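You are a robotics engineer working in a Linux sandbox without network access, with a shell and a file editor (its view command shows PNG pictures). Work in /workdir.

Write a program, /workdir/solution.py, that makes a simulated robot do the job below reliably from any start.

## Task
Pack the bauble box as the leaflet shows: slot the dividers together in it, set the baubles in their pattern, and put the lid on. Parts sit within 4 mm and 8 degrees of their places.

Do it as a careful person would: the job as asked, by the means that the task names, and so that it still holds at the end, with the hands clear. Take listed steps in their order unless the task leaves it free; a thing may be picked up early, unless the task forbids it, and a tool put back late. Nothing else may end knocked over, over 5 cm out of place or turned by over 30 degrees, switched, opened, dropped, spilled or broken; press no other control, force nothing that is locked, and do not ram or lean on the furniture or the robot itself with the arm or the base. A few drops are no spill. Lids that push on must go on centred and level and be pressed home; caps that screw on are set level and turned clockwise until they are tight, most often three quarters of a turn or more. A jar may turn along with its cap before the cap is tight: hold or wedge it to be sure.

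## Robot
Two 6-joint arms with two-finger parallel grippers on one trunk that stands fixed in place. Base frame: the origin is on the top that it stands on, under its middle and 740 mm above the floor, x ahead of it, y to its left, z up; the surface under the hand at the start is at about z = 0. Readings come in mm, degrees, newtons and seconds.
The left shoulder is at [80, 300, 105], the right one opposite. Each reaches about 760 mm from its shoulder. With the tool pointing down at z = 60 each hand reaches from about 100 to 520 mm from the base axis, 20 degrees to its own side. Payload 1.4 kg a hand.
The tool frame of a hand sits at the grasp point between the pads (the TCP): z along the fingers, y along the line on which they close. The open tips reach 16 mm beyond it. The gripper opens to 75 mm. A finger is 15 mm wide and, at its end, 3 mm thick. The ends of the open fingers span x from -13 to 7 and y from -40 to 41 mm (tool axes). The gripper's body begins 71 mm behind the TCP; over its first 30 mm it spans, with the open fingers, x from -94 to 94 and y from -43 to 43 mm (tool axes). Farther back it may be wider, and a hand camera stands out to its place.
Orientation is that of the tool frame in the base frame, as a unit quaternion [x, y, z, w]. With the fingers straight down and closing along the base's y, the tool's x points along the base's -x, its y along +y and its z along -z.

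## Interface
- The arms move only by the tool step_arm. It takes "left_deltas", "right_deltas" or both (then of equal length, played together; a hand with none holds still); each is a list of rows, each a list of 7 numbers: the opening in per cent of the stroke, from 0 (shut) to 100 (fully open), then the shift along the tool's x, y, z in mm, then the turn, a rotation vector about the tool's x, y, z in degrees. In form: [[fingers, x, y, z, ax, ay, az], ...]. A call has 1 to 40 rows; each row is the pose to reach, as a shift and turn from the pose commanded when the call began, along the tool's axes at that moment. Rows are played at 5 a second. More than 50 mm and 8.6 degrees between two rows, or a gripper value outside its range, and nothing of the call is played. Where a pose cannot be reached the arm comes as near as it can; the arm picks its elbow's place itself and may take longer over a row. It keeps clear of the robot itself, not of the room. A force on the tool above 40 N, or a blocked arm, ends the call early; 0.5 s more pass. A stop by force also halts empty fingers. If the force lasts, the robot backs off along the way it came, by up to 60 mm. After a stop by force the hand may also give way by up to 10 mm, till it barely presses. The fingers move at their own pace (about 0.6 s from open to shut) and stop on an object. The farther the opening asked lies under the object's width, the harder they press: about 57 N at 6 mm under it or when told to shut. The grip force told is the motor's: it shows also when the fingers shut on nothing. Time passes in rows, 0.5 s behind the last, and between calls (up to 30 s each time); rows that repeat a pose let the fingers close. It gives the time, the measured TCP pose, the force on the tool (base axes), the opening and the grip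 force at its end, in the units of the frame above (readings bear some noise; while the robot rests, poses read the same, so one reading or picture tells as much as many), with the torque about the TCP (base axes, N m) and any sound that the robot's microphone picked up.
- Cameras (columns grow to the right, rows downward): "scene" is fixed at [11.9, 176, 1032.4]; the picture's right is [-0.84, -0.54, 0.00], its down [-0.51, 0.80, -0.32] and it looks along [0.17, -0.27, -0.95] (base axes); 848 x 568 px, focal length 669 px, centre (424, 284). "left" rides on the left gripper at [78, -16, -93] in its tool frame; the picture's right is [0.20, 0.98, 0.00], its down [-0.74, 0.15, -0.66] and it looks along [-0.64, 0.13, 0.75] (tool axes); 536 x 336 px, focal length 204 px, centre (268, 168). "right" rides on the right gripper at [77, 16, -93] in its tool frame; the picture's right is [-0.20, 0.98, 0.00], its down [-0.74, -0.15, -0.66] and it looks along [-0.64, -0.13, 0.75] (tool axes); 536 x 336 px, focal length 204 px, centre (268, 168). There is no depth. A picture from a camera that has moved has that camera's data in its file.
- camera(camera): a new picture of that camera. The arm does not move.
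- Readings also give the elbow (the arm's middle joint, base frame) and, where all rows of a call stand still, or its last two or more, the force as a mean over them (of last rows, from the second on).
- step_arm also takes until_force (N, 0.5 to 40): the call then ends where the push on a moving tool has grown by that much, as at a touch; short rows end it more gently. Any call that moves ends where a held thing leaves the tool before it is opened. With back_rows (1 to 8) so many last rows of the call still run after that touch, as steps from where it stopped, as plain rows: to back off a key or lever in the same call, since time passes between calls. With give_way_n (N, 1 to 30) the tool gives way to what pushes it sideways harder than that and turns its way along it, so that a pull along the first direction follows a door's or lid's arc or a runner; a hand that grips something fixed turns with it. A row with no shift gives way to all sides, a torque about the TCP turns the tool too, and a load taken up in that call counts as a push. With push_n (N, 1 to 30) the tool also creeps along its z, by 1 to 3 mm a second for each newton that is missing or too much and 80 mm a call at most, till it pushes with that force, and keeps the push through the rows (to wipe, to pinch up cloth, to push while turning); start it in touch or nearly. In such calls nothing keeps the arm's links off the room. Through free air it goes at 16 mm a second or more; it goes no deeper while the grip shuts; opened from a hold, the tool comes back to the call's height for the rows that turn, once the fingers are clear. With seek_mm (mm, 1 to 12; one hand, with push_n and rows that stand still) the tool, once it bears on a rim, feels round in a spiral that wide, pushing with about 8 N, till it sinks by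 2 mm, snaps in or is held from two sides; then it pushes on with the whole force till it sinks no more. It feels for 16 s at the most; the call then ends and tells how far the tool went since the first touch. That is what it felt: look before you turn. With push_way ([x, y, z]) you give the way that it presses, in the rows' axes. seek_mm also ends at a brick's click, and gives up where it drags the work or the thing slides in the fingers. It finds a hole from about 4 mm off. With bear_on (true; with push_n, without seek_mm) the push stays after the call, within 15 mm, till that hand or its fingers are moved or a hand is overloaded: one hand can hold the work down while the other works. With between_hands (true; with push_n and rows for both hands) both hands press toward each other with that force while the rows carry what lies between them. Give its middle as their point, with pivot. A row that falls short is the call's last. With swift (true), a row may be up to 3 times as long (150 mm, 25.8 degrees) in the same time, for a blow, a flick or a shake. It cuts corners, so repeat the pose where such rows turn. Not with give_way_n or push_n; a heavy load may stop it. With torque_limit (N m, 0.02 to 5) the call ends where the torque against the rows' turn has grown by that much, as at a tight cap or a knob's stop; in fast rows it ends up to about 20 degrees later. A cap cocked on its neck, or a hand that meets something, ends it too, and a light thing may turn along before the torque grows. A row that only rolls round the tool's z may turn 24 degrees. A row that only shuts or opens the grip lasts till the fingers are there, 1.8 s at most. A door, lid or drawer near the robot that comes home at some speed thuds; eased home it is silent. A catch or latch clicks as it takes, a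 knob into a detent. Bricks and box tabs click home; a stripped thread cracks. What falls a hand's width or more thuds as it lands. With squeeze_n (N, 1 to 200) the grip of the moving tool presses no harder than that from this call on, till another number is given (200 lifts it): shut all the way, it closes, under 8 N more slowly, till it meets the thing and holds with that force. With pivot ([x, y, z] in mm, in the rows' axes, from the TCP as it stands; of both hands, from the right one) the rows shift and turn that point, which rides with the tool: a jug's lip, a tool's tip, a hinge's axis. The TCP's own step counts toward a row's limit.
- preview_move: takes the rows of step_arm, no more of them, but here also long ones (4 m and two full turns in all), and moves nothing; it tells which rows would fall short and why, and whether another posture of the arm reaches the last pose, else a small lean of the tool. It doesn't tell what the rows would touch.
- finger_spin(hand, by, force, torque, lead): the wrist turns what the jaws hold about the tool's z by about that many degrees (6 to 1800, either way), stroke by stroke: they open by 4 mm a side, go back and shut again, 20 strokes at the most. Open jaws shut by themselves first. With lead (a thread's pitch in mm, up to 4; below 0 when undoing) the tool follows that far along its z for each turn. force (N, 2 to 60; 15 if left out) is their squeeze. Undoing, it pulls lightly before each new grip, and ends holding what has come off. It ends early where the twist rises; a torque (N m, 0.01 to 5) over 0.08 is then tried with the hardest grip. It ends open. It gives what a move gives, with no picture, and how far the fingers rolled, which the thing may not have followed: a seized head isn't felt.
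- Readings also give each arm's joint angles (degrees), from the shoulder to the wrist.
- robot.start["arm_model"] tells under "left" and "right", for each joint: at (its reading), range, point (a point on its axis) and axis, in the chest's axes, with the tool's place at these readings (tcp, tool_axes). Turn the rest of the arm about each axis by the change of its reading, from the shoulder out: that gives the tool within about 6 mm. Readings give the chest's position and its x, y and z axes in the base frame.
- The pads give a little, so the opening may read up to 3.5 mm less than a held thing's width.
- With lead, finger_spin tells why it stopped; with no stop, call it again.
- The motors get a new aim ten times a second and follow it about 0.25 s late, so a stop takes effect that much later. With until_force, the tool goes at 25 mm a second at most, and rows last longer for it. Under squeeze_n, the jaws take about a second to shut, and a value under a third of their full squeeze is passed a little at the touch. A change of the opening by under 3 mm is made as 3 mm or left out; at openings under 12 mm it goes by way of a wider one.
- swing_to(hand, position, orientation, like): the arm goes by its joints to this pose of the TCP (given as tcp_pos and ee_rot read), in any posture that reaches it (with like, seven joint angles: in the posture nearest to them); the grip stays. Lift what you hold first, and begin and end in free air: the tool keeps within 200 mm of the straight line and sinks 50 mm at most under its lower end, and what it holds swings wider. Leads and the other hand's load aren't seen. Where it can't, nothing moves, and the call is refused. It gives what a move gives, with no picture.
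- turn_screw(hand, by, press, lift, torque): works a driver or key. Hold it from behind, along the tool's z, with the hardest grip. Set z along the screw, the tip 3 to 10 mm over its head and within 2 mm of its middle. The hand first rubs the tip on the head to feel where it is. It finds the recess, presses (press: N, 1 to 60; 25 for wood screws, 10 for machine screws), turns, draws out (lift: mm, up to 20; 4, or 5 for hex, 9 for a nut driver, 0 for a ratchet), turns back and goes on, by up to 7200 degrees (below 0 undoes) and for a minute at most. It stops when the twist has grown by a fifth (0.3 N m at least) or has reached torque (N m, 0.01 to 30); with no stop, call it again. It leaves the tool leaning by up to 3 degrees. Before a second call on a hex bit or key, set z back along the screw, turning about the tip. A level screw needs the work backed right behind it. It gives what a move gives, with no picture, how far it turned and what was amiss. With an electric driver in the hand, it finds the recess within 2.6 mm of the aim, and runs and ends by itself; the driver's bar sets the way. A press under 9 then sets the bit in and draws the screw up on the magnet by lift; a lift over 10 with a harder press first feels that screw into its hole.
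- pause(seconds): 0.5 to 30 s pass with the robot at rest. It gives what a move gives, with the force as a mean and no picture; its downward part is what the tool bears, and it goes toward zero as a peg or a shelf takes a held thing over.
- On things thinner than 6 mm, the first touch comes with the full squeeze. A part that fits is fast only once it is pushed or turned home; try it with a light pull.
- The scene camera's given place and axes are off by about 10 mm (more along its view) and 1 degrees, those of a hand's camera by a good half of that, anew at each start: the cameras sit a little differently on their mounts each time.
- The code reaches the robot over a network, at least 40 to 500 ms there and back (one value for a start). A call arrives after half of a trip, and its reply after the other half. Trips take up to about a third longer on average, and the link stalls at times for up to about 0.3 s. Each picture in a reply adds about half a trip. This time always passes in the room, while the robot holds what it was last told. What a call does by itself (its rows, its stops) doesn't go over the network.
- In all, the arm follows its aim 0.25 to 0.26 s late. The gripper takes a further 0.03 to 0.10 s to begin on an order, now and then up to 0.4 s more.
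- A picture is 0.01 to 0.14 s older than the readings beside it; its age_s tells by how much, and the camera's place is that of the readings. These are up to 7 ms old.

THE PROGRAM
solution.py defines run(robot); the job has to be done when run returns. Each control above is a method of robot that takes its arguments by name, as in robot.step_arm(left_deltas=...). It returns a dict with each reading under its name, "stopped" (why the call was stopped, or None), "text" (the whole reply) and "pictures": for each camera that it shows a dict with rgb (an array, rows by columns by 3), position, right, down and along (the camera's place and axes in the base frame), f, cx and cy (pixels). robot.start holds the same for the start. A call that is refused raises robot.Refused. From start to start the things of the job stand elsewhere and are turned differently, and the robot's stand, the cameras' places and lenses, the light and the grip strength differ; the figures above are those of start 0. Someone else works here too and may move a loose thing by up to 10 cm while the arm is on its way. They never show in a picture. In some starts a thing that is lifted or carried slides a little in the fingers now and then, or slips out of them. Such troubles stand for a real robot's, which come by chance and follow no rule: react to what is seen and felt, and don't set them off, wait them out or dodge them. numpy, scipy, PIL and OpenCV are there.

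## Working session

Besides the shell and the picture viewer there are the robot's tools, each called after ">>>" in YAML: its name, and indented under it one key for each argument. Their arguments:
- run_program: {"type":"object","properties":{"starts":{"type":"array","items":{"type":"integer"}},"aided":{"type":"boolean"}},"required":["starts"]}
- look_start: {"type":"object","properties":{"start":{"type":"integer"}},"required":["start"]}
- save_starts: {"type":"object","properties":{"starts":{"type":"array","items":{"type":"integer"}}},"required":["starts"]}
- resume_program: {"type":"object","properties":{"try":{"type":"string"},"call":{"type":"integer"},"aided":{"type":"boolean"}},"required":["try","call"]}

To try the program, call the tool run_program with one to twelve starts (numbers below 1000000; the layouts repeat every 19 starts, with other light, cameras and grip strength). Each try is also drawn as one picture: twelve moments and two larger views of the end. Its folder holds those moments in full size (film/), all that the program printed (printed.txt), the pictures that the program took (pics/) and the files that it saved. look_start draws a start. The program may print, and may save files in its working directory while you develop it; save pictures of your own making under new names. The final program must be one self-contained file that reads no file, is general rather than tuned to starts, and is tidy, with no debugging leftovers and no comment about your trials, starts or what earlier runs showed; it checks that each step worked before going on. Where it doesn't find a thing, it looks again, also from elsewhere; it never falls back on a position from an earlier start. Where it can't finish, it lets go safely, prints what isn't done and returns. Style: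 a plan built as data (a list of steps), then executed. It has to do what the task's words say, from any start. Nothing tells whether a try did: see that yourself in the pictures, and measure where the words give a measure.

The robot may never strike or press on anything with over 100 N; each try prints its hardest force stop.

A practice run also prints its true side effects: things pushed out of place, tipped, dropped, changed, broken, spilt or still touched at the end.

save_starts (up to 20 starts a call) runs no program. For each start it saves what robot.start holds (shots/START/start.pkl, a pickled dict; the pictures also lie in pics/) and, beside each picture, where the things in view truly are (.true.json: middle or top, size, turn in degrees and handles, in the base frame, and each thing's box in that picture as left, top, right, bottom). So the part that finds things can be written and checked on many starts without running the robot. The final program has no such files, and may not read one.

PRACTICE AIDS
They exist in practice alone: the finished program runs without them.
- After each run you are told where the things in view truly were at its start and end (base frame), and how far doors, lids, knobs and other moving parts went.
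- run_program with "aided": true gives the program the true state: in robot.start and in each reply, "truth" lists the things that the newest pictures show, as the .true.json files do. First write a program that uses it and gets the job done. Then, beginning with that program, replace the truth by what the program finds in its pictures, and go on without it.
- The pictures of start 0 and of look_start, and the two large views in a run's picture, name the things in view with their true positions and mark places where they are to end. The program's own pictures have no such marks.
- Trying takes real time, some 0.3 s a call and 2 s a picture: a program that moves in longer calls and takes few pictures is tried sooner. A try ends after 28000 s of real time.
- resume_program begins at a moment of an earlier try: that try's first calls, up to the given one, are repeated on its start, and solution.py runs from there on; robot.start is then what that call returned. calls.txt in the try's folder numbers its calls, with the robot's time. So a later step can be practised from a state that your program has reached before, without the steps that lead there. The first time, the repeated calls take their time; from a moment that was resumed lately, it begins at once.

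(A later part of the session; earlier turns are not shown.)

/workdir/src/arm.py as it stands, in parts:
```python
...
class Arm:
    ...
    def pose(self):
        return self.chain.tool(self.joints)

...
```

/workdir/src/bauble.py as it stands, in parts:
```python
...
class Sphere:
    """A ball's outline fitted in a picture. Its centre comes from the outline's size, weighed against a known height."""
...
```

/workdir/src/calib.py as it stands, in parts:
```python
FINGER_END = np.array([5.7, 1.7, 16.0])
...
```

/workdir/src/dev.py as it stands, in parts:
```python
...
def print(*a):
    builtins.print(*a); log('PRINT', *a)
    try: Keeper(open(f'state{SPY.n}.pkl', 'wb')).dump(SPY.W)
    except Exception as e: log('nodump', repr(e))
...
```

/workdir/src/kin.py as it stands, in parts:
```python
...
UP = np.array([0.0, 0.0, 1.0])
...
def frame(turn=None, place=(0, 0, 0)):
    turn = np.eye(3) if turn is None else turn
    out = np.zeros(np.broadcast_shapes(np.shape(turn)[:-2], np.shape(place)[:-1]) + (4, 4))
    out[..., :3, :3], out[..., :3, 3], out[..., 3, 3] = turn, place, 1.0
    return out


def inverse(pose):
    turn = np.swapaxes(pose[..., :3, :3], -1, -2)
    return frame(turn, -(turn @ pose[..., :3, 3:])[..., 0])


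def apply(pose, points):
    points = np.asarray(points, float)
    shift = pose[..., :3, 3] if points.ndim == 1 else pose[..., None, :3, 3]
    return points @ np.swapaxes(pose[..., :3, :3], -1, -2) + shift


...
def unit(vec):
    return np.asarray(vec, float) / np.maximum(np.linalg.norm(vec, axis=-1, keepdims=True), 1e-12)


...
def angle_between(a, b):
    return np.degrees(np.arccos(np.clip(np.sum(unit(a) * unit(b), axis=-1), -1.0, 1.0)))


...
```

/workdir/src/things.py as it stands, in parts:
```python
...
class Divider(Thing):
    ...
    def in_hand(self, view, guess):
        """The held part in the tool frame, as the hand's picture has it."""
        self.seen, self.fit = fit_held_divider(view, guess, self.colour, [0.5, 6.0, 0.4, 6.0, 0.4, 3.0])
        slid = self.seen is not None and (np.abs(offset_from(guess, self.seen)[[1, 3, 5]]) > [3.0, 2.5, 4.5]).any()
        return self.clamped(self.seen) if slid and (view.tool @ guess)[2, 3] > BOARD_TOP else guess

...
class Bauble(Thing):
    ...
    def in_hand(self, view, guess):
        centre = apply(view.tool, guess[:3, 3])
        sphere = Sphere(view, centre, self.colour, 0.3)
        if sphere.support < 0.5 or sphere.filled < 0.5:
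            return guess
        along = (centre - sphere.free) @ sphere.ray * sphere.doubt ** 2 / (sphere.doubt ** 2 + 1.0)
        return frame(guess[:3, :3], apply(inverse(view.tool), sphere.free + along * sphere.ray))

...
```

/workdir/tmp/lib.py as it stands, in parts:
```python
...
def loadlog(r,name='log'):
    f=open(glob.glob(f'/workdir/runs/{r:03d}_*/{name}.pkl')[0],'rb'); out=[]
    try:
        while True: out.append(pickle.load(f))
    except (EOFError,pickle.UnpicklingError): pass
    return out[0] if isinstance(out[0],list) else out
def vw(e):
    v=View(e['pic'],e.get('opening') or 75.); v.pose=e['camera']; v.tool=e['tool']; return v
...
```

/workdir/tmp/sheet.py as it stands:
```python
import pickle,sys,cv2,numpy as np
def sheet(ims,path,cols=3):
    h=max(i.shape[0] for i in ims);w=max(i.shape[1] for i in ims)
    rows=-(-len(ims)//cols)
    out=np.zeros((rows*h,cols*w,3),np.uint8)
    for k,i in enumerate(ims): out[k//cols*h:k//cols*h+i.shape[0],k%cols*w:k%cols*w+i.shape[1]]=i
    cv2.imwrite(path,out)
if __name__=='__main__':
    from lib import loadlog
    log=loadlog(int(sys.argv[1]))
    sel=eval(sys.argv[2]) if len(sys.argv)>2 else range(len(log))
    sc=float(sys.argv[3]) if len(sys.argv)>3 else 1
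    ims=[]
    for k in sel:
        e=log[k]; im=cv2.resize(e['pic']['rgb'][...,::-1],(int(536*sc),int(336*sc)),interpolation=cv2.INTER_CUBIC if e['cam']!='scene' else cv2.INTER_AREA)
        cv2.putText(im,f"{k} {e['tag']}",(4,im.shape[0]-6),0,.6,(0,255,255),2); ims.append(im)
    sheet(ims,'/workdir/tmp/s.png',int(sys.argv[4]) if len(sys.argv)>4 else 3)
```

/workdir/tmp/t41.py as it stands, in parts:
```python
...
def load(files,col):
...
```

```bash
cd /workdir/tmp && cat > t60.py <<'E'
from lib import *
for s in (3,4,5,6,7,9):
    L=loadlog(2100+s)
    for i,e in enumerate(L):
        if e['tag'].endswith('pick') and e['held'] and 'bauble' in e['held'][0] and e['opening']<13:
            v=vw(e); col=e['held'][0].split()[1]
            guess=apply(e['tool'],e['held'][1][:3,3])
            sp=Sphere(v,guess,col,0.3)
            T=[t for t in e['truth'] if col in t['name'] and 'bauble' in t['name']]
            t=min(T,key=lambda t:np.linalg.norm(t['centre']-guess)); c=np.array(t['centre'])-[0,0,3]
            tool=e['tool']; corner=apply(tool,FINGER_END*[1,0,1]); fw=unit(tool[:3,2]*[1,1,0]); sd=np.cross(UP,fw); A=np.array([fw,sd,UP])
            print(s,e['cam'],col.ljust(6),f"pitch {angle_between(tool[:3,2],-UP):.0f} reach {np.linalg.norm(tool[:2,3]-[60,300 if e['cam']=='left' else -300]):.0f}",
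              'corner-guess',A@(corner-guess),'corner-free',A@(corner-sp.free),f'doubt {sp.doubt:.1f}','free-true',A@(sp.free-c),'tilt',t['tilt'])
E
python3 t60.py
```

```text
3 left silver pitch 20 reach 454 corner-guess [-2.14 -0.59 21.35] corner-free [-2.51 -0.08 19.46] doubt 2.6 free-true [ 2.81 -0.81  2.08] tilt 1
3 right gold   pitch 26 reach 315 corner-guess [-0.82 -0.22 20.7 ] corner-free [-2.49  0.36 21.15] doubt 2.0 free-true [ 0.64 -1.54 -0.83] tilt 1
3 right gold   pitch 20 reach 246 corner-guess [-0.81 -0.02 19.83] corner-free [-2.41  0.37 20.42] doubt 2.0 free-true [-1.66 -1.64 -0.99] tilt 0
3 right gold   pitch 20 reach 321 corner-guess [-2.39  0.18 19.64] corner-free [-4.63  0.41 19.94] doubt 2.1 free-true [ 1.   -0.73 -0.66] tilt 0
3 right gold   pitch 14 reach 280 corner-guess [ 7.11  0.85 19.69] corner-free [ 7.42 -0.41 19.58] doubt 1.8 free-true [-0.4  -1.9  -0.13] tilt 21
3 right red    pitch 20 reach 368 corner-guess [-1.99  0.64 20.33] corner-free [-1.53 -0.1  18.41] doubt 2.6 free-true [-2.29 -1.59  1.51] tilt 0
3 right red    pitch 21 reach 284 corner-guess [-0.49  0.1  20.18] corner-free [-4.11  0.67 21.2 ] doubt 2.2 free-true [ 2.23 -1.29 -1.57] tilt 3
3 right red    pitch 26 reach 263 corner-guess [ 2.05  0.51 20.2 ] corner-free [-1.14  0.64 21.17] doubt 2.1 free-true [ 2.13 -1.28 -1.65] tilt 2
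3 left red    pitch 21 reach 453 corner-guess [-2.39 -1.36 21.35] corner-free [-3.31 -0.42 21.47] doubt 2.0 free-true [ 5.03 -1.85 -0.21] tilt 0
4 left silver pitch 21 reach 300 corner-guess [-1.25 -0.73 20.05] corner-free [-3.45  0.06 17.56] doubt 2.2 free-true [-1.39 -0.26  2.46] tilt 0
4 left gold   pitch 15 reach 251 corner-guess [-3.03  0.1  19.83] corner-free [-4.62 -0.07 19.16] doubt 2.3 free-true [-0.71 -0.04  0.67] tilt 1
4 left gold   pitch 15 reach 376 corner-guess [-4.32 -0.38 19.72] corner-free [-4.59 -0.12 18.86] doubt 2.2 free-true [-0.38 -0.14  0.87] tilt 1
4 right gold   pitch 31 reach 351 corner-guess [ 1.2   0.71 20.53] corner-free [ 1.97  0.11 19.64] doubt 1.6 free-true [-0.42  0.36  1.28] tilt 3
4 left gold   pitch 20 reach 400 corner-guess [-1.56 -0.44 20.78] corner-free [-2.    0.03 19.19] doubt 2.1 free-true [-1.61 -0.35  1.72] tilt 0
4 left red    pitch 15 reach 342 corner-guess [-2.75 -0.34 20.03] corner-free [-2.98 -0.04 18.64] doubt 2.3 free-true [-1.15 -0.28  1.57] tilt 0
4 left red    pitch 16 reach 418 corner-guess [-3.3  -0.93 19.69] corner-free [-4.87 -0.41 18.89] doubt 2.2 free-true [0.5  0.11 1.  ] tilt 0
4 left red    pitch 21 reach 467 corner-guess [-1.04 -0.35 20.87] corner-free [-2.89 -0.6  20.52] doubt 2.1 free-true [0.77 1.11 0.38] tilt 1
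4 left red    pitch 21 reach 483 corner-guess [-1.92  0.53 20.74] corner-free [-4.06 -0.18 19.36] doubt 2.3 free-true [0.25 0.62 0.67] tilt 0
5 left silver pitch 21 reach 484 corner-guess [-1.59 -0.   20.09] corner-free [-2.07 -0.13 18.22] doubt 2.1 free-true [-0.46  2.68  2.09] tilt 1
5 right gold   pitch 26 reach 274 corner-guess [ 2.67  0.14 20.79] corner-free [ 1.49  0.58 20.34] doubt 1.7 free-true [ 0.74 -0.21  0.24] tilt 0
5 left gold   pitch 20 reach 498 corner-guess [-1.72  0.49 20.21] corner-free [-2.16  0.06 18.82] doubt 2.0 free-true [-1.03  3.58  1.5 ] tilt 0
5 right gold   pitch 15 reach 185 corner-guess [-3.84  0.24 19.56] corner-free [-5.06  0.21 19.22] doubt 2.0 free-true [-0.6   0.44  0.19] tilt 1
5 right gold   pitch 25 reach 293 corner-guess [ 0.05  0.27 20.8 ] corner-free [-2.02  0.22 20.3 ] doubt 1.8 free-true [ 0.3   0.74 -0.62] tilt 1
5 right red    pitch 21 reach 327 corner-guess [-0.97  0.77 20.5 ] corner-free [ 0.54  0.   18.09] doubt 2.4 free-true [-2.24 -0.2   2.31] tilt 1
5 right red    pitch 15 reach 244 corner-guess [-3.46  0.3  19.66] corner-free [-2.65  0.16 18.1 ] doubt 2.2 free-true [-1.19  0.11  1.44] tilt 1
5 right red    pitch 15 reach 304 corner-guess [-3.4   0.2  19.97] corner-free [-1.98  0.1  18.07] doubt 2.1 free-true [-1.48  0.56  1.78] tilt 0
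5 right red    pitch 31 reach 231 corner-guess [ 2.75  0.49 20.69] corner-free [ 2.55 -0.01 19.03] doubt 1.7 free-true [-2.55  0.86  1.09] tilt 5
6 left silver pitch 20 reach 319 corner-guess [-2.45 -0.22 19.09] corner-free [-8.67 -1.63 24.73] doubt 5.0 free-true [ 6.34  3.97 -5.6 ] tilt 1
6 left gold   pitch 20 reach 344 corner-guess [-2.73  0.13 19.3 ] corner-free [-4.28 -0.12 19.39] doubt 2.2 free-true [ 1.34  0.47 -0.21] tilt 0
6 left gold   pitch 20 reach 261 corner-guess [-2.48 -0.31 19.25] corner-free [-4.12 -0.25 19.08] doubt 2.3 free-true [1.88 1.11 0.16] tilt 0
6 left gold   pitch 20 reach 406 corner-guess [-2.05  0.49 18.76] corner-free [-4.23 -0.2  19.02] doubt 2.2 free-true [ 1.36  2.71 -0.63] tilt 0
6 left gold   pitch 20 reach 361 corner-guess [-3.51 -0.15 18.91] corner-free [-4.92 -0.26 18.86] doubt 2.2 free-true [ 1.91  1.81 -0.06] tilt 1
6 left red    pitch 20 reach 388 corner-guess [-3.26  0.07 19.62] corner-free [-6.21 -1.3  20.48] doubt 2.3 free-true [ 4.18  1.34 -1.05] tilt 1
6 left red    pitch 21 reach 396 corner-guess [-1.49 -0.38 20.59] corner-free [-4.9  -0.76 21.14] doubt 2.3 free-true [ 4.27  1.11 -1.87] tilt 0
6 left red    pitch 20 reach 435 corner-guess [-2.5  -0.32 20.08] corner-free [-5.68 -0.97 21.74] doubt 2.3 free-true [ 4.97  1.82 -1.93] tilt 1
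6 left red    pitch 20 reach 449 corner-guess [-2.08 -0.38 19.62] corner-free [-5.85 -0.69 20.71] doubt 2.5 free-true [ 4.23  1.76 -1.42] tilt 0
7 left silver pitch 35 reach 540 corner-guess [ 1.76  0.94 20.36] corner-free [ 2.22 -0.37 19.05] doubt 1.9 free-true [-1.31 -0.68  1.47] tilt 0
7 left gold   pitch 20 reach 422 corner-guess [-2.18  0.28 19.97] corner-free [-3.84 -0.37 19.19] doubt 1.9 free-true [-0.9   0.16  0.72] tilt 2
7 right gold   pitch 20 reach 267 corner-guess [-0.32  0.26 19.64] corner-free [-0.39  0.25 18.76] doubt 1.9 free-true [-1.1  -0.42  1.13] tilt 4
7 right gold   pitch 26 reach 316 corner-guess [ 1.06  0.44 20.32] corner-free [ 1.07  0.15 18.84] doubt 1.8 free-true [-1.13  1.67  1.78] tilt 4
7 left gold   pitch 20 reach 468 corner-guess [-2.75 -0.12 19.76] corner-free [-3.95 -0.36 18.99] doubt 1.9 free-true [-1.17 -0.53  0.62] tilt 0
7 right red    pitch 20 reach 246 corner-guess [-1.89 -0.26 19.51] corner-free [-4.75  0.01 20.02] doubt 2.2 free-true [ 2.52 -0.   -0.66] tilt 3
7 right red    pitch 21 reach 345 corner-guess [-1.01 -0.05 20.52] corner-free [-0.78 -0.62 21.22] doubt 4.7 free-true [ 0.78  1.23 -1.17] tilt 1
7 right red    pitch 36 reach 259 corner-guess [ 3.23  0.63 19.92] corner-free [ 6.88 -0.01 18.89] doubt 2.0 free-true [-3.91  0.74  2.2 ] tilt 0
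7 left red    pitch 20 reach 480 corner-guess [-2.06 -0.08 21.12] corner-free [-4.38 -0.65 20.94] doubt 2.2 free-true [ 1.62 -0.13 -1.21] tilt 0
9 left silver pitch 26 reach 503 corner-guess [ 2.21 -0.03 20.24] corner-free [-0.3  -0.37 19.5 ] doubt 2.0 free-true [-1.56  0.99  1.  ] tilt 6
9 left gold   pitch 21 reach 420 corner-guess [-1.8  -0.27 20.95] corner-free [-2.63 -0.34 20.11] doubt 1.8 free-true [0.41 1.25 0.57] tilt 0
9 left gold   pitch 21 reach 365 corner-guess [-1.41 -0.31 19.94] corner-free [-6.5  -0.59 23.77] doubt 2.5 free-true [ 3.17  1.63 -4.17] tilt 1
9 left gold   pitch 20 reach 439 corner-guess [-2.7   0.23 20.21] corner-free [-3.94 -0.38 19.99] doubt 1.9 free-true [ 0.02  1.71 -0.26] tilt 0
9 left gold   pitch 21 reach 390 corner-guess [-0.63 -0.36 21.03] corner-free [-1.26 -0.48 20.77] doubt 1.8 free-true [ 0.68  1.59 -0.98] tilt 2
9 left red    pitch 20 reach 457 corner-guess [-2.43 -0.35 20.21] corner-free [-5.45 -0.62 20.77] doubt 1.9 free-true [ 1.91  1.42 -0.89] tilt 1
9 left red    pitch 21 reach 475 corner-guess [-1.58 -0.52 20.74] corner-free [-3.49 -0.42 20.53] doubt 2.2 free-true [ 0.75  1.47 -0.02] tilt 0
9 left red    pitch 26 reach 510 corner-guess [ 0.29 -0.27 21.15] corner-free [-1.08 -0.43 21.88] doubt 1.9 free-true [ 3.02  0.79 -0.95] tilt 1
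9 left red    pitch 25 reach 532 corner-guess [-0.85 -0.01 20.96] corner-free [-1.93 -0.54 21.44] doubt 2.0 free-true [ 2.56  1.09 -0.8 ] tilt 0
```

```bash
cd /workdir/tmp && cat > t61.py <<'E'
from lib import *
for s in (3,4,7):
    M=loadlog(2100+s,'moves')
    for i,(n,name,tag,kw,r) in enumerate(M):
        if name=='step_arm' and kw.get('squeeze_n')==12 and 'squeeze_n' not in M[i-1][3]:
            side='left' if 'left_deltas' in kw else 'right'
            j=i
            while 'squeeze_n' in M[j][3]: j+=1
            p=[np.array(M[k][4][side+'_tcp_pos']) for k in range(i-1,j)]
            print(s,n,side,p[0],*[q-p[0] for q in p[1:]],[M[k][4][side+'_opening'] for k in range(i-1,j)],np.array(M[i-1][4][side+'_force']),np.array(M[j-1][4][side+'_force']))
E
python3 t61.py
```

```text
3 146 left [ 179.2 -114.8   48.9] [ 1.2 -0.9  3.1] [ 0.7 -1.   3. ] [21.6, 8.1, 7.8] [ 0.1 -1.4  1.2] [ 0.2 -1.2  2.1]
3 171 right [ 311.  -109.6   62.5] [1.7 1.3 3.9] [1.4 1.6 3.8] [21.6, 7.6, 7.6] [-4.2 -1.7 -1.2] [0.  0.6 0.6]
3 191 right [142.4 -67.   52.7] [0.3 1.  1.5] [0.  1.5 2.2] [0.  1.5 2.2] [21.6, 12.9, 7.8, 7.8] [-0.3  0.2  2.4] [ 0.5 -0.5  0.9]
3 211 right [ 375.2 -233.8   63.2] [0.5 0.5 2. ] [0.6 0.  2.1] [21.8, 7.6, 7.6] [2.4 0.1 2.5] [-0.7 -0.3 -0.9]
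3 237 left [ 169.3 -217.4   38.9] [-1.9 -2.5  1.7] [21.8, 0.0] [-0.1 -0.4  1.9] [ 1.6 -6.7  1.5]
3 267 right [ 261.1 -107.4   63.1] [0.9 2.4 1.7] [2.8 1.9 2.8] [2.8 1.9 2.7] [21.8, 13.4, 8.1, 8.1] [-0.6  0.7  1.6] [ 0.3 -0.2  1.9]
3 290 right [ 374.2 -106.4   62.6] [0.4 1.3 3.2] [0.5 1.2 3.2] [21.6, 8.1, 8.1] [-1.4 -0.2  2.4] [-0.6 -0.5 -0.1]
3 316 right [ 313.2 -172.1   62.4] [1.9 0.7 3.4] [1.8 0.9 3.4] [22.1, 7.6, 7.6] [ 0.9  0.8 -0.7] [-1.6  0.2  1.7]
3 335 right [ 313.8 -235.8   62.1] [3.1 0.9 3.7] [3.  1.3 3.7] [21.6, 7.8, 7.8] [0.  0.7 0.6] [0.  0.  1.2]
3 410 left [273.7 -82.8  59. ] [ 0.1 -0.6  4.1] [-0.1 -0.4  3.6] [22.1, 8.1, 7.6] [-2.2  3.4  0. ] [ 0.5 -1.6  1.8]
4 140 left [149.    9.9  56.5] [ 0.5 -1.6  3. ] [ 0.5 -1.6  3. ] [21.6, 7.5, 7.5] [-1.4 -0.4  3.1] [-1.   0.5  0.6]
4 163 left [170.3  70.5  54.1] [ 0.5 -0.8  3.4] [ 1.1 -0.7  3.5] [21.6, 7.8, 7.8] [0.5 0.8 1.9] [ 0.7 -0.2  3.7]
4 187 left [302.4   7.7  66.9] [ 0.  -0.3  2.3] [ 0.2 -0.4  2.6] [ 0.2 -0.4  2.6] [21.9, 10.2, 7.5, 7.5] [-0.4  0.4  0.3] [ 0.5 -1.3  1. ]
4 211 left [ 364.3 -122.3   69.9] [ 2.5 -3.8  2.1] [21.6, 0.0] [-0.5  1.6  0.2] [ 0.3 -0.1 -0.4]
4 225 right [ 360.4 -123.1   61.6] [2.5 1.6 3.3] [2.8 1.2 3.4] [21.6, 7.8, 7.8] [-2.7 -1.5 -0.4] [-1.2 -0.3  0.2]
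4 252 left [170.5 -88.6  59.4] [ 0.7 -1.   3.4] [ 0.7 -1.   3.3] [21.9, 8.1, 8.1] [0.6 0.7 1.3] [-0.5  0.3  1.7]
4 331 left [242.1   4.9  67.4] [-0.3 -0.5  3.3] [ 0.  -0.2  3.2] [22.5, 8.1, 8.1] [ 0.5 -0.6  0.5] [ 0.4 -0.6  2.2]
4 356 left [365.1   9.   66.3] [-0.8 -1.3  1.6] [ 0.  -1.3  3. ] [-0.1 -1.3  3. ] [22.2, 14.4, 7.5, 7.5] [-0.7 -0.8 -0.2] [-0.1 -0.4  2.6]
4 378 left [364.6 -57.6  67.5] [ 0.8 -1.3  2.3] [ 0.4 -1.5  4.2] [ 0.4 -1.5  4.2] [22.5, 14.1, 7.5, 7.5] [-3.   3.3 -0.3] [ 2.6 -2.9  3.3]
4 400 left [ 303.6 -122.5   71.3] [ 0.  -0.6  3. ] [ 0.3 -0.4  2.8] [22.5, 8.1, 7.8] [ 3.3 -5.4  2.2] [ 0.9 -2.5  1.6]
7 142 left [ 153.1 -244.2   70.9] [-0.1 -2.6  2.9] [-0.2 -2.5  2.6] [21.7, 7.7, 7.7] [-0.3 -0.5  0.6] [ 0.7 -0.7  0.8]
7 166 left [280.5 -70.2  74.3] [ 0.7 -0.3  2. ] [ 1.4 -0.2  2.1] [21.7, 8.1, 8.1] [ 2.  -4.2  1.5] [-0.6  2.3 -0.2]
7 186 right [155.7 -35.2  59.4] [0.8 2.2 2.7] [0.4 2.5 3.2] [0.4 2.5 3.2] [21.6, 10.4, 7.9, 7.9] [-0.6  0.2  2.1] [ 0.1 -2.   1. ]
7 207 right [ 350.4 -174.3   74.1] [2.8 0.5 3.5] [2.8 0.8 3.6] [21.8, 8.1, 8.1] [0.8 0.4 3.5] [-0.2  0.4  1.7]
7 236 left [ 120.4 -180.2   65.3] [-0.3 -0.9  2.4] [ 0.1 -0.8  2.6] [22.0, 7.8, 7.7] [-0.5 -3.4  1. ] [-0.6  1.7  0.4]
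7 275 right [ 220.1 -101.8   71.5] [1.2 0.8 2.8] [1.4 0.6 2.8] [21.8, 8.2, 7.4] [ 0.  -0.3  1. ] [-0.6 -0.5  1.4]
7 294 right [ 350.5 -106.1   71.1] [ 2.1 -0.1  3.7] [1.7 0.7 3.7] [22.4, 7.7, 7.7] [ 0.  -1.2  2. ] [-0.5 -0.5  1.6]
7 322 left [ 280.7 -200.1   79.5] [ 2.7 -2.5  2.9] [21.8, 0.0] [ 2.5 -5.2  1.3] [-3.5  7.3 -2. ]
7 333 right [ 286.1 -175.    78.6] [2.1 2.3 3.1] [2.1 2.3 3.2] [21.7, 7.8, 7.8] [-0.5  1.3 -1.7] [-1.   1.8  0.3]
7 388 left [ 281.8 -136.4   74.9] [ 0.3 -0.7  3.5] [ 0.  -0.9  3.4] [22.0, 7.9, 7.8] [ 3.3 -4.3  1.5] [-1.7  4.4 -0.4]
```

```bash
cd /workdir && for d in runs/021_start* runs/920_start11 runs/820_start2; do echo "== $d"; grep -E "sits True \(np" $d/dev.txt | sed -E 's/.*np.float64\(([0-9.]{4})[0-9]*\), np.float64\(([0-9.]{3}).*est-true (\[.*\]) tilt 0\/(.*)/\1 \3 \4/' | tr '\n' ';'; echo; done
```

```text
== runs/021_start3
3.71 [1. 0. 0.] 0;3.91 [-0.8 -0.9  0. ] 0;6.73 [-1.1 -1.8  0. ] 0;6.13 [-1.2 -2.1  0. ] 0;8.27 [3.1 0.8 0. ] 0;2.79 [-0.9 -0.7  0. ] 0;3.06 [-0.3  1.1  0. ] 0;2.27 [-0.1 -0.3  0. ] 0;7.50 [ 2.3 -1.1  0. ] 0;
== runs/021_start4
2.65 [0. 1. 0.] 0;0.70 [-0.3 -0.1  0. ] 0;2.82 [ 0.1 -0.3  0. ] 0;2.83 [0.3 1.1 0. ] 0;5.19 [0.9 0.3 0. ] 0;2.94 [-1.2  0.5  0. ] 0;4.34 [0.5 0.8 0. ] 0;1.00 [ 0.2 -0.5  0. ] 0;1.34 [-0.5  0.2  0. ] 0;
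== runs/021_start5
2.57 [0. 0. 0.] 0;4.29 [1.7 0.6 0. ] 0;2.88 [-0.6 -0.3  0. ] 0;4.09 [1.3 1.4 0. ] 0;2.73 [0.6 0.3 0. ] 0;0.70 [0.1 0.4 0. ] 0;4.19 [1.6 0.1 0. ] 0;6.28 [-1.1 -1.4  0. ] 0;0.18 [0.4 0.9 0. ] 0;
== runs/021_start6
3.26 [-1.  0.  0.] 0;2.19 [-0.8  0.3  0. ] 0;2.09 [-1.3  0.2  0. ] 0;1.74 [-1.2  0.7  0. ] 0;2.19 [ 0.3 -0.2  0. ] 0;6.00 [2.9 0.4 0. ] 0;4.26 [ 1.6 -1.1  0. ] 0;5.02 [ 3.1 -0.4  0. ] 0;2.63 [2.4 1.1 0. ] 0;
== runs/021_start7
4.74 [-1.  1.  0.] 0;1.72 [-0.3  0.2  0. ] 0;2.07 [-0.2  0.7  0. ] 0;2.30 [ 0.3 -0.2  0. ] 0;3.39 [0.2 0.3 0. ] 0;2.41 [0.6 0.9 0. ] 0;3.92 [-0.9  0.6  0. ] 0;1.59 [ 0.4 -0.9  0. ] 0;2.93 [0.9 0.4 0. ] 0;
== runs/021_start9
3.44 [-1.  0.  0.] 0;1.76 [0.4 0.4 0. ] 0;1.73 [-0.4  0.4  0. ] 0;2.28 [0.6 0.6 0. ] 0;3.17 [ 0.4 -1.4  0. ] 0;1.48 [-0.   0.8  0. ] 0;3.76 [-0.8 -0.   0. ] 0;4.58 [ 2.  -0.8  0. ] 0;2.70 [0.8 1.  0. ] 0;
== runs/920_start11
4.28 [1. 0. 0.] 0;2.42 [0.2 0.4 0. ] 0;0.73 [-0.4  0.2  0. ] 0;2.29 [ 0.8 -0.4  0. ] 0;2.84 [-0.6 -0.2  0. ] 0;2.27 [-0.2 -1.4  0. ] 0;1.17 [0.4 0.8 0. ] 0;2.27 [-0.8  0.4  0. ] 0;2.13 [-0.4  0.2  0. ] 0;
== runs/820_start2
6.02 [-2.  1.  0.] 0;4.86 [0.7 0.6 0. ] 0;3.92 [-1.6  1.7  0. ] 0;1.47 [-1.7  0.4  0. ] 0;4.28 [1.6 0.3 0. ] 0;2.30 [1.1 1.4 0. ] 0;0.80 [0.6 0.1 0. ] 0;0.19 [0.9 0.6 0. ] 0;3.30 [ 0.4 -0.1  0. ] 0;
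```

```bash
cd /workdir && grep -v "head pan" runs/021_start3/dev.txt | sed -n '/STEP green divider in the second/,$p' | grep -E "held|over|down|sits|STEP|box" | cut -c1-170 | head -90
```

```text
 215.2 #131 p30 STEP green divider in the second notches True
 242.4 #145 p34      down [-0.1  0.4  1.1]
 244.4 #148 p35     held open 7.8 [ 9.7  0.2 35.8] | est-true [ 0.5 -3.5  1.5] tilt 0/1 
 249.4 #151 p36     held open 7.8 [ 9.9  0.2 35.4] | est-true [-0.4 -1.6  1.3] tilt 1/1 
 249.4 #151 p36     box [389.8  50.7  -0. ] yaw 119.1 tilt 0.5 lanes 1.7 ([390.0, 53.0, 27.0], -61.0)
 249.4 #151 p36   over True [34.4 29.1 69.9 61.4 91.5  3.9]
 253.8 #154 p36      down [-0.5  0.6  1.3]
 262.0 #160 p38   sits True (np.float64(3.7109940753866884), np.float64(2.134969333312503)) SLOT| est-true [1. 0. 0.] tilt 0/0
 262.0 #160 p38 STEP silver bauble in the middle True
 278.1 #170 p40      down [-0.5 -0.7 -0.1]
 280.7 #173 p41     held open 7.6 [13.2 -0.2 35. ] | est-true [ 0.6 -1.3 -0. ] tilt 0/1 
 285.4 #176 p42     held open 7.6 [13.3 -0.1 34.9] | est-true [-0.1 -0.6  1.3] tilt 1/1 
 285.4 #176 p42   over True [52.1 38.5 54.9 61.1 91.1  2.6]
 290.6 #180 p42      down [0.1 0.  0.7]
 297.0 #184 p43   sits True (np.float64(3.9139347502556956), np.float64(2.733672836987158)) SLOT| est-true [-0.8 -0.9  0. ] tilt 0/0
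 297.0 #184 p43 STEP gold bauble at the first side True
 308.2 #190 p45      down [0.2 0.7 0.6]
 310.6 #194 p46     held open 7.8 [11.1 -0.2 34.8] | est-true [ 0.5 -3.  -0.1] tilt 0/0 
 315.3 #197 p47     held open 7.8 [11.3 -0.8 35.1] | est-true [ 0.1 -2.1  0.4] tilt 0/0 
 315.3 #197 p47   over True [48.7 28.1 70.4 61.6 89.5 -0.6]
 320.0 #200 p47      down [-0.1  0.4  0.9]
 326.5 #204 p48   sits True (np.float64(6.738941293506661), np.float64(2.4388681161938637)) SLOT| est-true [-1.1 -1.8  0. ] tilt 0/0
 326.5 #204 p48 STEP gold bauble at the second side True
 337.5 #210 p50      down [-0.   0.1  0.5]
 339.6 #213 p51     held open 7.6 [ 8.9 -0.2 35. ] | est-true [-0.  -0.6  0.4] tilt 0/0 
 344.1 #216 p52     held open 7.6 [ 9.2 -0.  35.1] | est-true [-1.  -0.7  1. ] tilt 0/0 
 344.1 #216 p52   over True [41.2 38.  55.  67.4 90.1  1.6]
 346.0 #217 p52       line come_down z 100 miss [-0.6 -0.3 -3.6] [ 0.2  0.4 -0.2] F [-1.2 -1.2 -0.1]
 351.3 #222 p52      down [-0.3 -0.   1.1]
 357.7 #226 p53   sits True (np.float64(6.139848245983857), np.float64(2.2404273563389796)) SLOT| est-true [-1.2 -2.1  0. ] tilt 0/0
 357.7 #226 p53 STEP gold bauble at the third side True
 375.3 #236 p55      down [-0.   0.4  0.7]
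 398.7 #249 p58      down [-0.6 -0.3  0.4]
 401.4 #252 p59     held open 35.8 [-1.2 -0.5  9.4] | est-true [ 0.2 -2.2 -1.1] tilt 26/31 
 406.0 #255 p60     held open 35.8 [-1.6 -0.4  8.8] | est-true [ 0.8 -1.6 -0.2] tilt 3/6 
 410.2 #258 p60      down [-0.3  0.3  0.2]
 413.3 #260 p60   put_down None
 422.0 #266 p62      down [-0.  -0.1  0.4]
 424.4 #270 p63     held open 8.1 [17.3 -0.4 33.6] | est-true [ 1.2 -1.8 -0.5] tilt 17/21 
 429.0 #273 p64     held open 8.1 [17.2 -0.4 33.6] | est-true [1.4 0.6 0.5] tilt 1/3 
 429.0 #273 p64   over True [45.5 41.2 52.  55.9 91.9  5.8]
 430.6 #274 p64       line come_down z 103 miss [-0.8 -1.2 -3.9] [0.2 0.6 0. ] F [ 0.1 -1.4 -0.6]
 435.8 #279 p64      down [-0.8 -0.9 -0.2]
 442.2 #283 p65   sits True (np.float64(8.279759371354126), np.float64(2.417640367227724)) SLOT| est-true [3.1 0.8 0. ] tilt 0/0
 442.2 #283 p65 STEP gold bauble at the fourth side True
 452.8 #289 p67      down [-0.2  0.2  0.1]
 454.7 #292 p68     held open 8.1 [ 9.9 -0.1 35.1] | est-true [-0.1 -2.1  0.5] tilt 0/0 
 458.8 #295 p69     held open 8.1 [ 8.9 -0.  35. ] | est-true [ 0.1 -1.3  1.1] tilt 0/0 
 458.8 #295 p69   over True [54.5 33.2 62.6 64.5 91.4  5.2]
 468.0 #304 p69      down [-0.4  0.2  0.6]
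 473.8 #308 p70   sits True (np.float64(2.7992651702535416), np.float64(3.443609069829023)) SLOT| est-true [-0.9 -0.7  0. ] tilt 0/0
 473.8 #308 p70 STEP red bauble in the first corner True
 484.9 #315 p72      down [ 0.1  0.5 -0.2]
 487.0 #318 p73     held open 7.6 [10.6 -0.3 34.8] | est-true [ 0.6 -0.8  0.3] tilt 0/3 
 491.2 #321 p74     held open 7.6 [10.6 -0.3 34.8] | est-true [ 0.7 -1.8  1. ] tilt 0/3 
 491.2 #321 p74   over True [42.7 24.7 75.6 59.8 91.1  3.4]
 495.8 #324 p74      down [ 0.4 -0.4  0.9]
 502.2 #328 p75   sits True (np.float64(3.068972986932953), np.float64(3.050456037858483)) SLOT| est-true [-0.3  1.1  0. ] tilt 0/0
 502.2 #328 p75 STEP red bauble in the second corner True
 512.8 #334 p77      down [ 0.8  0.4 -0.5]
 515.4 #337 p78     held open 7.8 [15.1 -0.4 33.3] | est-true [ 0.3 -0.9 -0.1] tilt 0/2 
 520.3 #340 p79     held open 7.8 [15.4 -0.2 33.5] | est-true [ 1.  -0.1  1.5] tilt 0/1 
 520.3 #340 p79   over True [40.2 46.  42.6 65.7 89.8  1. ]
 521.9 #341 p79       line come_down z 102 miss [ 0.2 -0.3 -5. ] [-0.   0.5  0.1] F [5.7 5.2 1.5]
 525.9 #345 p79       line come_down z 70 miss [-0.  -0.5 -4.1] [-0.   0.5 -0.1] F [3.3 3.6 1.2]
 529.7 #349 p79      down [0.6 0.2 0.3]
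 536.1 #353 p80   sits True (np.float64(2.2778020006771347), np.float64(3.340576000145358)) SLOT| est-true [-0.1 -0.3  0. ] tilt 0/0
 536.1 #353 p80 STEP red bauble in the third corner True
 566.7 #368 p85      down [-0.1 -0.7 -0.9]
 568.8 #371 p86     held open 35.8 [1.4 0.2 8.6] | est-true [ 0.4 -0.2 -0.8] tilt 118/119 
 576.5 #374 p87     held open 35.8 [ 2.5 -0.5  9. ] | est-true [ 1.3 -0.6 -1. ] tilt 23/25 
 580.8 #377 p87      down [ 0.   0.6 -0.2]
 584.1 #379 p87   put_down None
 598.9 #387 p89      down [ 0.1  0.1 -0.6]
 601.0 #390 p90     held open 35.8 [-0.3 -0.5  8.1] | est-true [ 0.6 -2.  -0.2] tilt 31/30 
 605.2 #393 p91     held open 35.8 [ 0.1 -0.8  8.1] | est-true [ 0.8 -1.6 -0.6] tilt 2/2 
 608.6 #395 p91      down [-0.2  0.  -0.8]
 611.7 #397 p91   put_down None
 629.5 #409 p93      down [-0.6 -0.5  0.4]
 631.4 #412 p94     held open 7.6 [10.4  0.4 36.8] | est-true [ 0.6 -5.   0.1] tilt 0/0 
 636.0 #415 p95     held open 7.3 [10.9  0.4 36.8] | est-true [ 1.4 -1.9  0.1] tilt 1/1 
 636.0 #415 p95     box [389.6  51.    0. ] yaw 119.2 tilt 0.6 lanes 1.7 ([390.0, 53.0, 27.0], -61.0)
 636.0 #415 p95   over True [26.4 25.  75.8 59.8 91.8  5.3]
 642.0 #420 p95      down [-0.3  0.4 -0.5]
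 648.2 #424 p96     box [391.1  51.3   0.6] yaw 119.3 tilt 0.6 lanes 1.7 ([390.0, 53.0, 27.0], -61.0)
 648.2 #424 p96   sits True (np.float64(7.502428861408762), np.float64(3.4303693513816285)) SLOT| est-true [ 2.3 -1.1  0. ] tilt 0/0
 648.2 #424 p96 STEP red bauble in the fourth corner True
 662.5 #432 p98      down [-0.  -0.2 -1. ]
 664.6 #435 p99     held open 22.7 [ 4.1  0.  36.8] | est-true [ 0.2 -0.   1.1] tilt 1/0 dyaw 0.6 
 670.9 #438 p100     held open 22.7 [ 3.9 -0.2 38.1] | est-true [ 0.3 -1.1  1.1] tilt 6/6 dyaw -0.4 
```

```bash
cd /workdir/tmp && ln -sfn /workdir/runs/920_start11 /workdir/runs/2111_l; ln -sfn /workdir/runs/820_start2 /workdir/runs/2102_l; cat > t62.py <<'E'
from lib import *
import re
rows=[]
for s in (3,4,5,6,7,9,11,2):
    L=loadlog(2100+s); txt=[l for l in open(f'/workdir/runs/{2100+s}_l/dev.txt')]
    for i,e in enumerate(L):
        if e['tag'].endswith('bring_over') and e['held'] and 'bauble' in e['held'][0] and L[i+1]['tag'].count('sits'):
            j=i
            while not L[j]['tag'].endswith('pick'): j-=1
            p=L[j]; col=e['held'][0].split()[1]
            B=Bauble(col,frame(),1)
            g0=p['held'][1]; v0=vw(p); v1=vw(e); used=B.in_hand(v1,e['held'][1])
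            s0=Sphere(v0,apply(v0.tool,g0[:3,3]),col,0.3); s1=Sphere(v1,apply(v1.tool,used[:3,3]),col,0.3)
            after=[l for l in txt if int(l.split()[2][1:])>=i+1] if False else [l for l in txt if re.match(r'\s*[\d.]+ #\d+ p(\d+)',l) and int(re.match(r'\s*[\d.]+ #\d+ p(\d+)',l).group(1))>=i+1]
            num=lambda l:np.array([float(x) for x in re.findall(r'\[([^\]]*)\]',l)[-1].split()])
            down=num([l for l in after if ' down ' in l][0]); slot=-num([l for l in after if 'SLOT' in l][0])
            # better truth: all later pictures
            tool=e['tool']; fw=unit(tool[:3,2]*[1,1,0]); A=np.array([fw,np.cross(UP,fw),UP])
            up=v0.tool[2,:3]  # world up in tool frame at grasp
            eye=apply(inverse(v0.tool),v0.pose[:3,3]); alts={}
            for nm,sp,v in (('0',s0,v0),('1',s1,v1)):
                ray=v.tool[:3,:3].T@sp.ray; t=((FINGER_END*[1,0,1]-eye)@up-19.8)/(ray@up)
                alts['contact'+nm]=eye+t*ray; alts['free'+nm]=apply(inverse(v.tool),sp.free)
            alts['guess']=g0[:3,3]
            d={k:A@(tool[:3,:3]@(a-used[:3,3])) for k,a in alts.items()}
            rows.append((s,e['cam'],col,A@slot,A@down,d,angle_between(tool[:3,2],-UP)))
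            print(s,e['cam'][0],col[0],f'{rows[-1][-1]:.0f}','err',(A@slot)[:2],'down',A@down,*[f'{k} {x[0]:5.1f}' for k,x in d.items()])
pickle.dump(rows,open('rows.pkl','wb'))
E=np.array([r[3] for r in rows]); D=np.array([r[4] for r in rows])
print('mean',E.mean(0),'rms',np.sqrt((E**2).mean(0)),'minus down',(E-D).mean(0),(E-D).std(0))
for k in rows[0][5]:
    X=np.array([r[5][k] for r in rows]); print(k,'mean',X.mean(0),'std after',(E-D-X).std(0), 'corr',np.corrcoef((E-D)[:,0],X[:,0])[0,1].round(2))
E
python3 t62.py
```

```text
3 l s 20 err [-0.87 -0.49] down [-0.73  0.28  1.3 ] contact0   0.0 free0  -0.4 contact1   0.2 free1  -2.1 guess  -0.7
3 r g 26 err [ 1.2  -0.01] down [ 0.07 -0.08  0.7 ] contact0  -0.6 free0   1.2 contact1  -0.7 free1  -0.5 guess  -0.5
3 r g 20 err [2.08 0.34] down [0.24 0.34 0.9 ] contact0   0.4 free0   1.1 contact1  -0.2 free1   1.7 guess  -0.5
3 r g 20 err [2.27 0.83] down [-0.23  0.19  1.1 ] contact0   1.2 free0   1.3 contact1   0.8 free1  -0.2 guess  -0.9
3 r g 32 err [-2.86  1.45] down [-1.2  -0.15 -0.2 ] contact0  -0.1 free0  -0.4 contact1   0.0 free1  -0.0 guess   0.0
3 r r 20 err [ 1.12 -0.23] down [-0.11  0.43  0.6 ] contact0  -0.5 free0  -2.0 contact1   1.0 free1   2.3 guess  -1.6
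3 r r 21 err [-0.46 -1.04] down [ 0.06 -0.56  0.9 ] contact0   0.5 free0   2.1 contact1  -0.5 free1   6.0 guess  -1.5
3 r r 26 err [0.27 0.16] down [ 0.59 -0.23  0.3 ] contact0   0.4 free0   2.2 contact1  -0.2 free1   0.0 guess  -1.0
3 l r 20 err [-2.54  0.22] down [-0.42  0.27 -0.5 ] contact0  -1.1 free0   0.9 contact1  -1.7 free1  -1.2 guess  -0.1
4 l s 20 err [ 0.4  -0.91] down [-0.82 -0.36  0.6 ] contact0   2.8 free0   0.1 contact1   2.7 free1  -0.4 guess  -2.1
4 l g 15 err [0.27 0.16] down [ 0.57  0.22 -0.2 ] contact0   1.2 free0   0.6 contact1   1.4 free1  -1.4 guess  -1.0
4 l g 15 err [-0.21  0.24] down [-0.05 -0.13  1.2 ] contact0   0.9 free0  -0.0 contact1   0.9 free1  -1.5 guess  -0.3
4 r g 31 err [-1.09 -0.34] down [ 0.47 -0.18  0.4 ] contact0  -0.2 free0  -0.4 contact1  -0.4 free1  -0.8 guess   0.4
4 l g 20 err [-0.82 -0.48] down [-0.69  0.36 -0.1 ] contact0   0.2 free0  -0.5 contact1   0.4 free1  -0.2 guess  -0.9
4 l r 15 err [1.3 0. ] down [ 1.14 -0.39  0.6 ] contact0   0.8 free0  -0.4 contact1  -1.4 free1   2.1 guess  -0.6
4 l r 16 err [ 0.04 -0.94] down [-0.25 -0.17 -0.7 ] contact0   1.5 free0   0.5 contact1   1.2 free1  -0.5 guess  -1.0
4 l r 21 err [-0.38  0.38] down [ 0.23 -0.55 -0.2 ] contact0   0.5 free0   1.3 contact1  -0.2 free1  -1.3 guess  -0.5
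4 l r 20 err [ 0.51 -0.18] down [ 0.2  -0.09  0.8 ] contact0   1.5 free0   1.0 contact1   0.9 free1  -0.8 guess  -1.2
5 l s 21 err [0. 0.] down [0.16 0.62 0.4 ] contact0   1.8 free0  -0.0 contact1   1.5 free1  -1.7 guess  -0.5
5 r g 26 err [-1.5   1.01] down [-0.54  0.72  0.  ] contact0  -0.3 free0   0.4 contact1  -0.2 free1  -0.1 guess  -0.8
5 l g 20 err [0.2  0.64] down [-0.5   0.34 -0.2 ] contact0   0.9 free0  -0.2 contact1   0.7 free1  -0.5 guess  -0.7
5 r g 15 err [-1.91 -0.14] down [ 0.13  0.29 -0.1 ] contact0   1.2 free0   0.6 contact1   1.2 free1  -1.5 guess  -0.6
5 r g 26 err [-0.64  0.2 ] down [-0.21 -0.22 -0.3 ] contact0   0.2 free0   0.9 contact1   0.3 free1  -0.4 guess  -1.2
5 r r 21 err [-0.38 -0.16] down [-0.26  0.18  0.4 ] contact0  -0.5 free0  -2.4 contact1   0.7 free1   0.3 guess  -0.9
5 r r 15 err [-1.01  1.24] down [-0.48  0.15 -0.7 ] contact0   0.4 free0  -1.2 contact1   0.4 free1   0.2 guess  -0.4
5 r r 16 err [1.76 0.25] down [ 0.5 -0.2  1. ] contact0   0.2 free0  -1.4 contact1   1.2 free1   0.5 guess   0.0
5 r r 31 err [-0.92 -0.36] down [0.28 0.14 0.  ] contact0   0.1 free0  -1.0 contact1   1.0 free1   0.7 guess  -1.2
6 l s 20 err [0.87 0.5 ] down [0.  0.  0.4] contact0   0.0 free0   5.4 contact1   1.5 free1  -0.9 guess  -0.7
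6 l g 20 err [ 0.85 -0.  ] down [-0.68  0.39  0.1 ] contact0   1.3 free0   0.8 contact1   1.2 free1  -0.2 guess  -0.7
6 l g 20 err [1.23 0.47] down [-0.41  0.11 -0.6 ] contact0   1.9 free0   1.1 contact1   0.1 free1   4.7 guess  -0.6
6 l g 21 err [ 1.39 -0.01] down [0.  0.  1.3] contact0   2.1 free0   1.2 contact1   2.1 free1  -0.3 guess  -0.9
6 l g 20 err [-0.35  0.09] down [-0.69 -0.13  0.2 ] contact0   1.7 free0   0.7 contact1   1.6 free1   0.2 guess  -0.8
6 l r 20 err [-2.58 -1.38] down [-1.08  0.03  0.2 ] contact0   1.1 free0   1.8 contact1   0.7 free1   1.8 guess  -1.1
6 l r 20 err [-1.93 -0.19] down [-0.21  0.09 -0.4 ] contact0   0.2 free0   1.7 contact1  -0.2 free1   1.7 guess  -1.7
6 l r 20 err [-2.9  -1.18] down [-0.58  0.02  0.2 ] contact0   0.6 free0   2.8 contact1  -0.2 free1  -1.4 guess  -0.4
6 l r 20 err [-1.86 -1.87] down [-0.17 -0.7  -0.6 ] contact0   1.7 free0   2.7 contact1   0.8 free1  -0.4 guess  -1.0
7 l s 35 err [ 1.41 -0.14] down [ 0.74 -0.43  0.6 ] contact0   0.8 free0  -0.4 contact1   0.8 free1  -0.8 guess   0.1
7 l g 20 err [0.36 0.03] down [-0.39 -0.32  0.6 ] contact0   1.3 free0   0.6 contact1   1.4 free1  -1.4 guess  -1.0
7 r g 21 err [-0.53 -0.5 ] down [-0.58 -0.19  0.5 ] contact0   1.1 free0  -0.2 contact1   1.4 free1  -1.4 guess  -0.2
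7 r g 26 err [0.03 0.36] down [-0.07  0.53  0.4 ] contact0   1.0 free0  -0.3 contact1   0.7 free1  -0.4 guess  -0.3
7 l g 20 err [-0.02 -0.36] down [-0.57 -0.21  0.5 ] contact0   1.3 free0   0.4 contact1   1.1 free1  -0.7 guess  -0.8
7 r r 21 err [-1.05  0.26] down [-0.57 -0.2  -0.7 ] contact0   1.4 free0   1.7 contact1   0.3 free1   4.3 guess  -1.1
7 r r 20 err [ 0.1  -1.08] down [ 0.45 -0.4   0.  ] contact0  -1.9 free0  -0.2 contact1  -0.6 free1   4.2 guess   0.0
7 r r 36 err [0.59 0.79] down [ 0.46 -0.2   0.  ] contact0  -1.3 free0  -3.1 contact1   1.1 free1  -0.2 guess   0.5
7 l r 19 err [-0.57 -0.81] down [-0.05 -0.5   0.8 ] contact0   1.0 free0   2.2 contact1  -0.7 free1  -2.3 guess  -0.2
9 l s 26 err [0.81 0.59] down [0.8  0.09 2.1 ] contact0   1.4 free0   1.0 contact1   1.2 free1   0.1 guess  -1.5
9 l g 20 err [-0.09 -0.56] down [ 0.28 -0.04 -0.2 ] contact0  -0.1 free0   0.3 contact1  -0.1 free1  -1.1 guess  -0.6
9 l g 20 err [0.57 0.02] down [0.14 0.   0.  ] contact0  -0.7 free0   3.6 contact1   0.8 free1  -0.9 guess  -1.4
9 l g 20 err [-0.12 -0.84] down [-0.66 -0.12  0.3 ] contact0   0.3 free0   0.5 contact1   0.2 free1   0.1 guess  -0.8
9 l g 21 err [-0.97  1.09] down [ 0.63  0.08 -0.3 ] contact0  -0.6 free0   0.4 contact1  -0.6 free1  -0.9 guess  -0.2
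9 l r 20 err [ 0.58 -0.55] down [ 0.42  0.15 -0.2 ] contact0   1.3 free0   2.3 contact1  -1.0 free1   1.4 guess  -0.7
9 l r 21 err [0.55 0.58] down [-0.58  0.41  1.8 ] contact0   0.0 free0   0.8 contact1  -0.2 free1   0.1 guess  -1.1
9 l r 26 err [-2.08 -0.58] down [-0.05  0.72  1.  ] contact0  -0.9 free0   1.6 contact1  -1.7 free1  -1.6 guess   0.3
9 l r 25 err [-0.27 -1.25] down [0.58 0.4  1.5 ] contact0  -0.8 free0   1.2 contact1  -1.4 free1  -1.2 guess   0.1
11 r s 16 err [-0.44  0.9 ] down [-0.36  0.72  0.9 ] contact0   0.6 free0  -0.6 contact1   0.5 free1  -1.3 guess   0.3
11 r g 20 err [-0.45  0.  ] down [-0.36 -0.62 -0.1 ] contact0   1.4 free0   0.2 contact1   1.4 free1  -0.4 guess  -0.8
11 r g 21 err [-0.02 -0.45] down [-0.36  0.06  1.4 ] contact0   1.4 free0   0.9 contact1   1.3 free1  -1.0 guess  -0.8
11 l g 26 err [-0.79 -0.43] down [-0.43 -0.43  0.4 ] contact0  -1.4 free0   0.1 contact1  -1.2 free1   0.5 guess  -0.8
11 r g 20 err [ 0.51 -0.37] down [-0.66 -0.1   0.  ] contact0   1.4 free0   0.4 contact1   1.2 free1  -0.9 guess  -0.1
11 r r 20 err [1.35 0.41] down [-0.18 -0.09  1.3 ] contact0   0.5 free0  -2.2 contact1   1.6 free1   0.3 guess  -0.7
11 r r 21 err [-0.89  0.06] down [-1.05 -0.33  0.  ] contact0   0.2 free0  -2.8 contact1   0.6 free1  -1.5 guess   0.5
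11 r r 21 err [ 0.16 -0.88] down [-0.76 -0.32  0.9 ] contact0   1.5 free0  -1.9 contact1   2.4 free1   0.7 guess  -0.6
11 r r 20 err [ 0.06 -0.44] down [-0.77 -0.28  0.3 ] contact0   1.2 free0  -2.3 contact1   2.4 free1   0.3 guess  -0.4
2 l s 20 err [ 2.2  -0.41] down [ 0.25 -0.14  1.7 ] contact0   2.5 free0   0.6 contact1   2.5 free1  -0.4 guess  -0.8
2 l g 20 err [-0.63 -0.68] down [-0.81  0.01  0.3 ] contact0   1.0 free0   0.8 contact1   1.1 free1   0.1 guess  -1.2
2 l g 20 err [ 2.19 -0.8 ] down [ 0.9  -0.22 -0.3 ] contact0   1.5 free0   1.1 contact1   0.2 free1   3.4 guess  -1.0
2 l g 20 err [1.7  0.41] down [-0.8  -0.18  1.1 ] contact0   2.1 free0   1.4 contact1   2.1 free1   0.7 guess  -1.6
2 l g 26 err [-1.45 -0.73] down [-0.16 -0.15 -0.5 ] contact0  -1.1 free0   0.8 contact1  -1.1 free1  -0.2 guess   0.2
2 l r 20 err [-0.64 -1.66] down [-0.82 -0.04  0.9 ] contact0   0.6 free0  -0.8 contact1   2.3 free1   3.1 guess  -1.7
2 l r 21 err [-0.5  -0.35] down [ 0.35 -0.28  0.  ] contact0  -1.5 free0  -2.1 contact1  -0.1 free1   2.1 guess  -0.4
2 l r 20 err [-0.55 -0.93] down [ 0.04 -0.31 -0.5 ] contact0   0.3 free0   3.0 contact1  -0.5 free1  -0.4 guess  -0.9
2 l r 20 err [-0.41  0.06] down [-0.2  -0.02  0.3 ] contact0   0.2 free0  -1.0 contact1   1.2 free1   0.7 guess  -0.0
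mean [-0.12 -0.15  0.  ] rms [1.19 0.68 0.  ] minus down [ 0.03 -0.13 -0.36] [1.1  0.64 0.64]
contact0 mean [ 0.57  0.07 -0.5 ] std after [1.11 0.71 0.93] corr 0.43
free0 mean [ 0.42  0.14 -0.35] std after [1.96 0.73 1.34] corr -0.11
contact1 mean [ 0.54  0.02 -0.5 ] std after [1.05 0.69 0.93] corr 0.51
free1 mean [ 0.1  -0.01 -0.1 ] std after [1.81 0.68 1.76] corr 0.16
guess mean [-0.67 -0.03 -0.71] std after [1.34 0.83 0.73] corr -0.25
```

```bash
cd /workdir/tmp && cat > t63.py <<'E'
import pickle,numpy as np
np.set_printoptions(precision=2,suppress=True)
rows=pickle.load(open('rows.pkl','rb'))
y=np.array([r[3][0] for r in rows])
F={'1':np.ones(len(y)),'dx':np.array([r[4][0] for r in rows]),'dz':np.array([r[4][2] for r in rows]),'pitch':np.array([r[6]-20 for r in rows])/10,'red':np.array([r[2]=='red' for r in rows])*1.}
for k in rows[0][5]: F[k]=np.array([r[5][k][0] for r in rows])
F['guessz']=np.array([r[5]['guess'][2] for r in rows])
for keys in (['1','dx'],['1','dx','contact1'],['1','dx','contact1','dz'],['1','dx','contact1','contact0','dz'],['1','dx','contact1','dz','free1','free0','pitch','red','guess']):
    X=np.array([F[k] for k in keys]).T; c=np.linalg.lstsq(X,y,rcond=None)[0]; r=y-X@c
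    print(dict(zip(keys,c.round(2).tolist())),r.std().round(2),np.abs(r).max().round(1))
E
python3 t63.py
```

```text
{'1': 0.01, 'dx': 0.88} 1.09 2.5
{'1': -0.25, 'dx': 1.24, 'contact1': 0.58} 0.93 2.5
{'1': -0.4, 'dx': 1.13, 'contact1': 0.49, 'dz': 0.5} 0.88 2.4
{'1': -0.44, 'dx': 1.13, 'contact1': 0.37, 'contact0': 0.19, 'dz': 0.5} 0.87 2.2
{'1': 0.01, 'dx': 1.12, 'contact1': 0.43, 'dz': 0.57, 'free1': 0.22, 'free0': -0.02, 'pitch': -0.38, 'red': -0.63, 'guess': 0.12} 0.78 2.3
```

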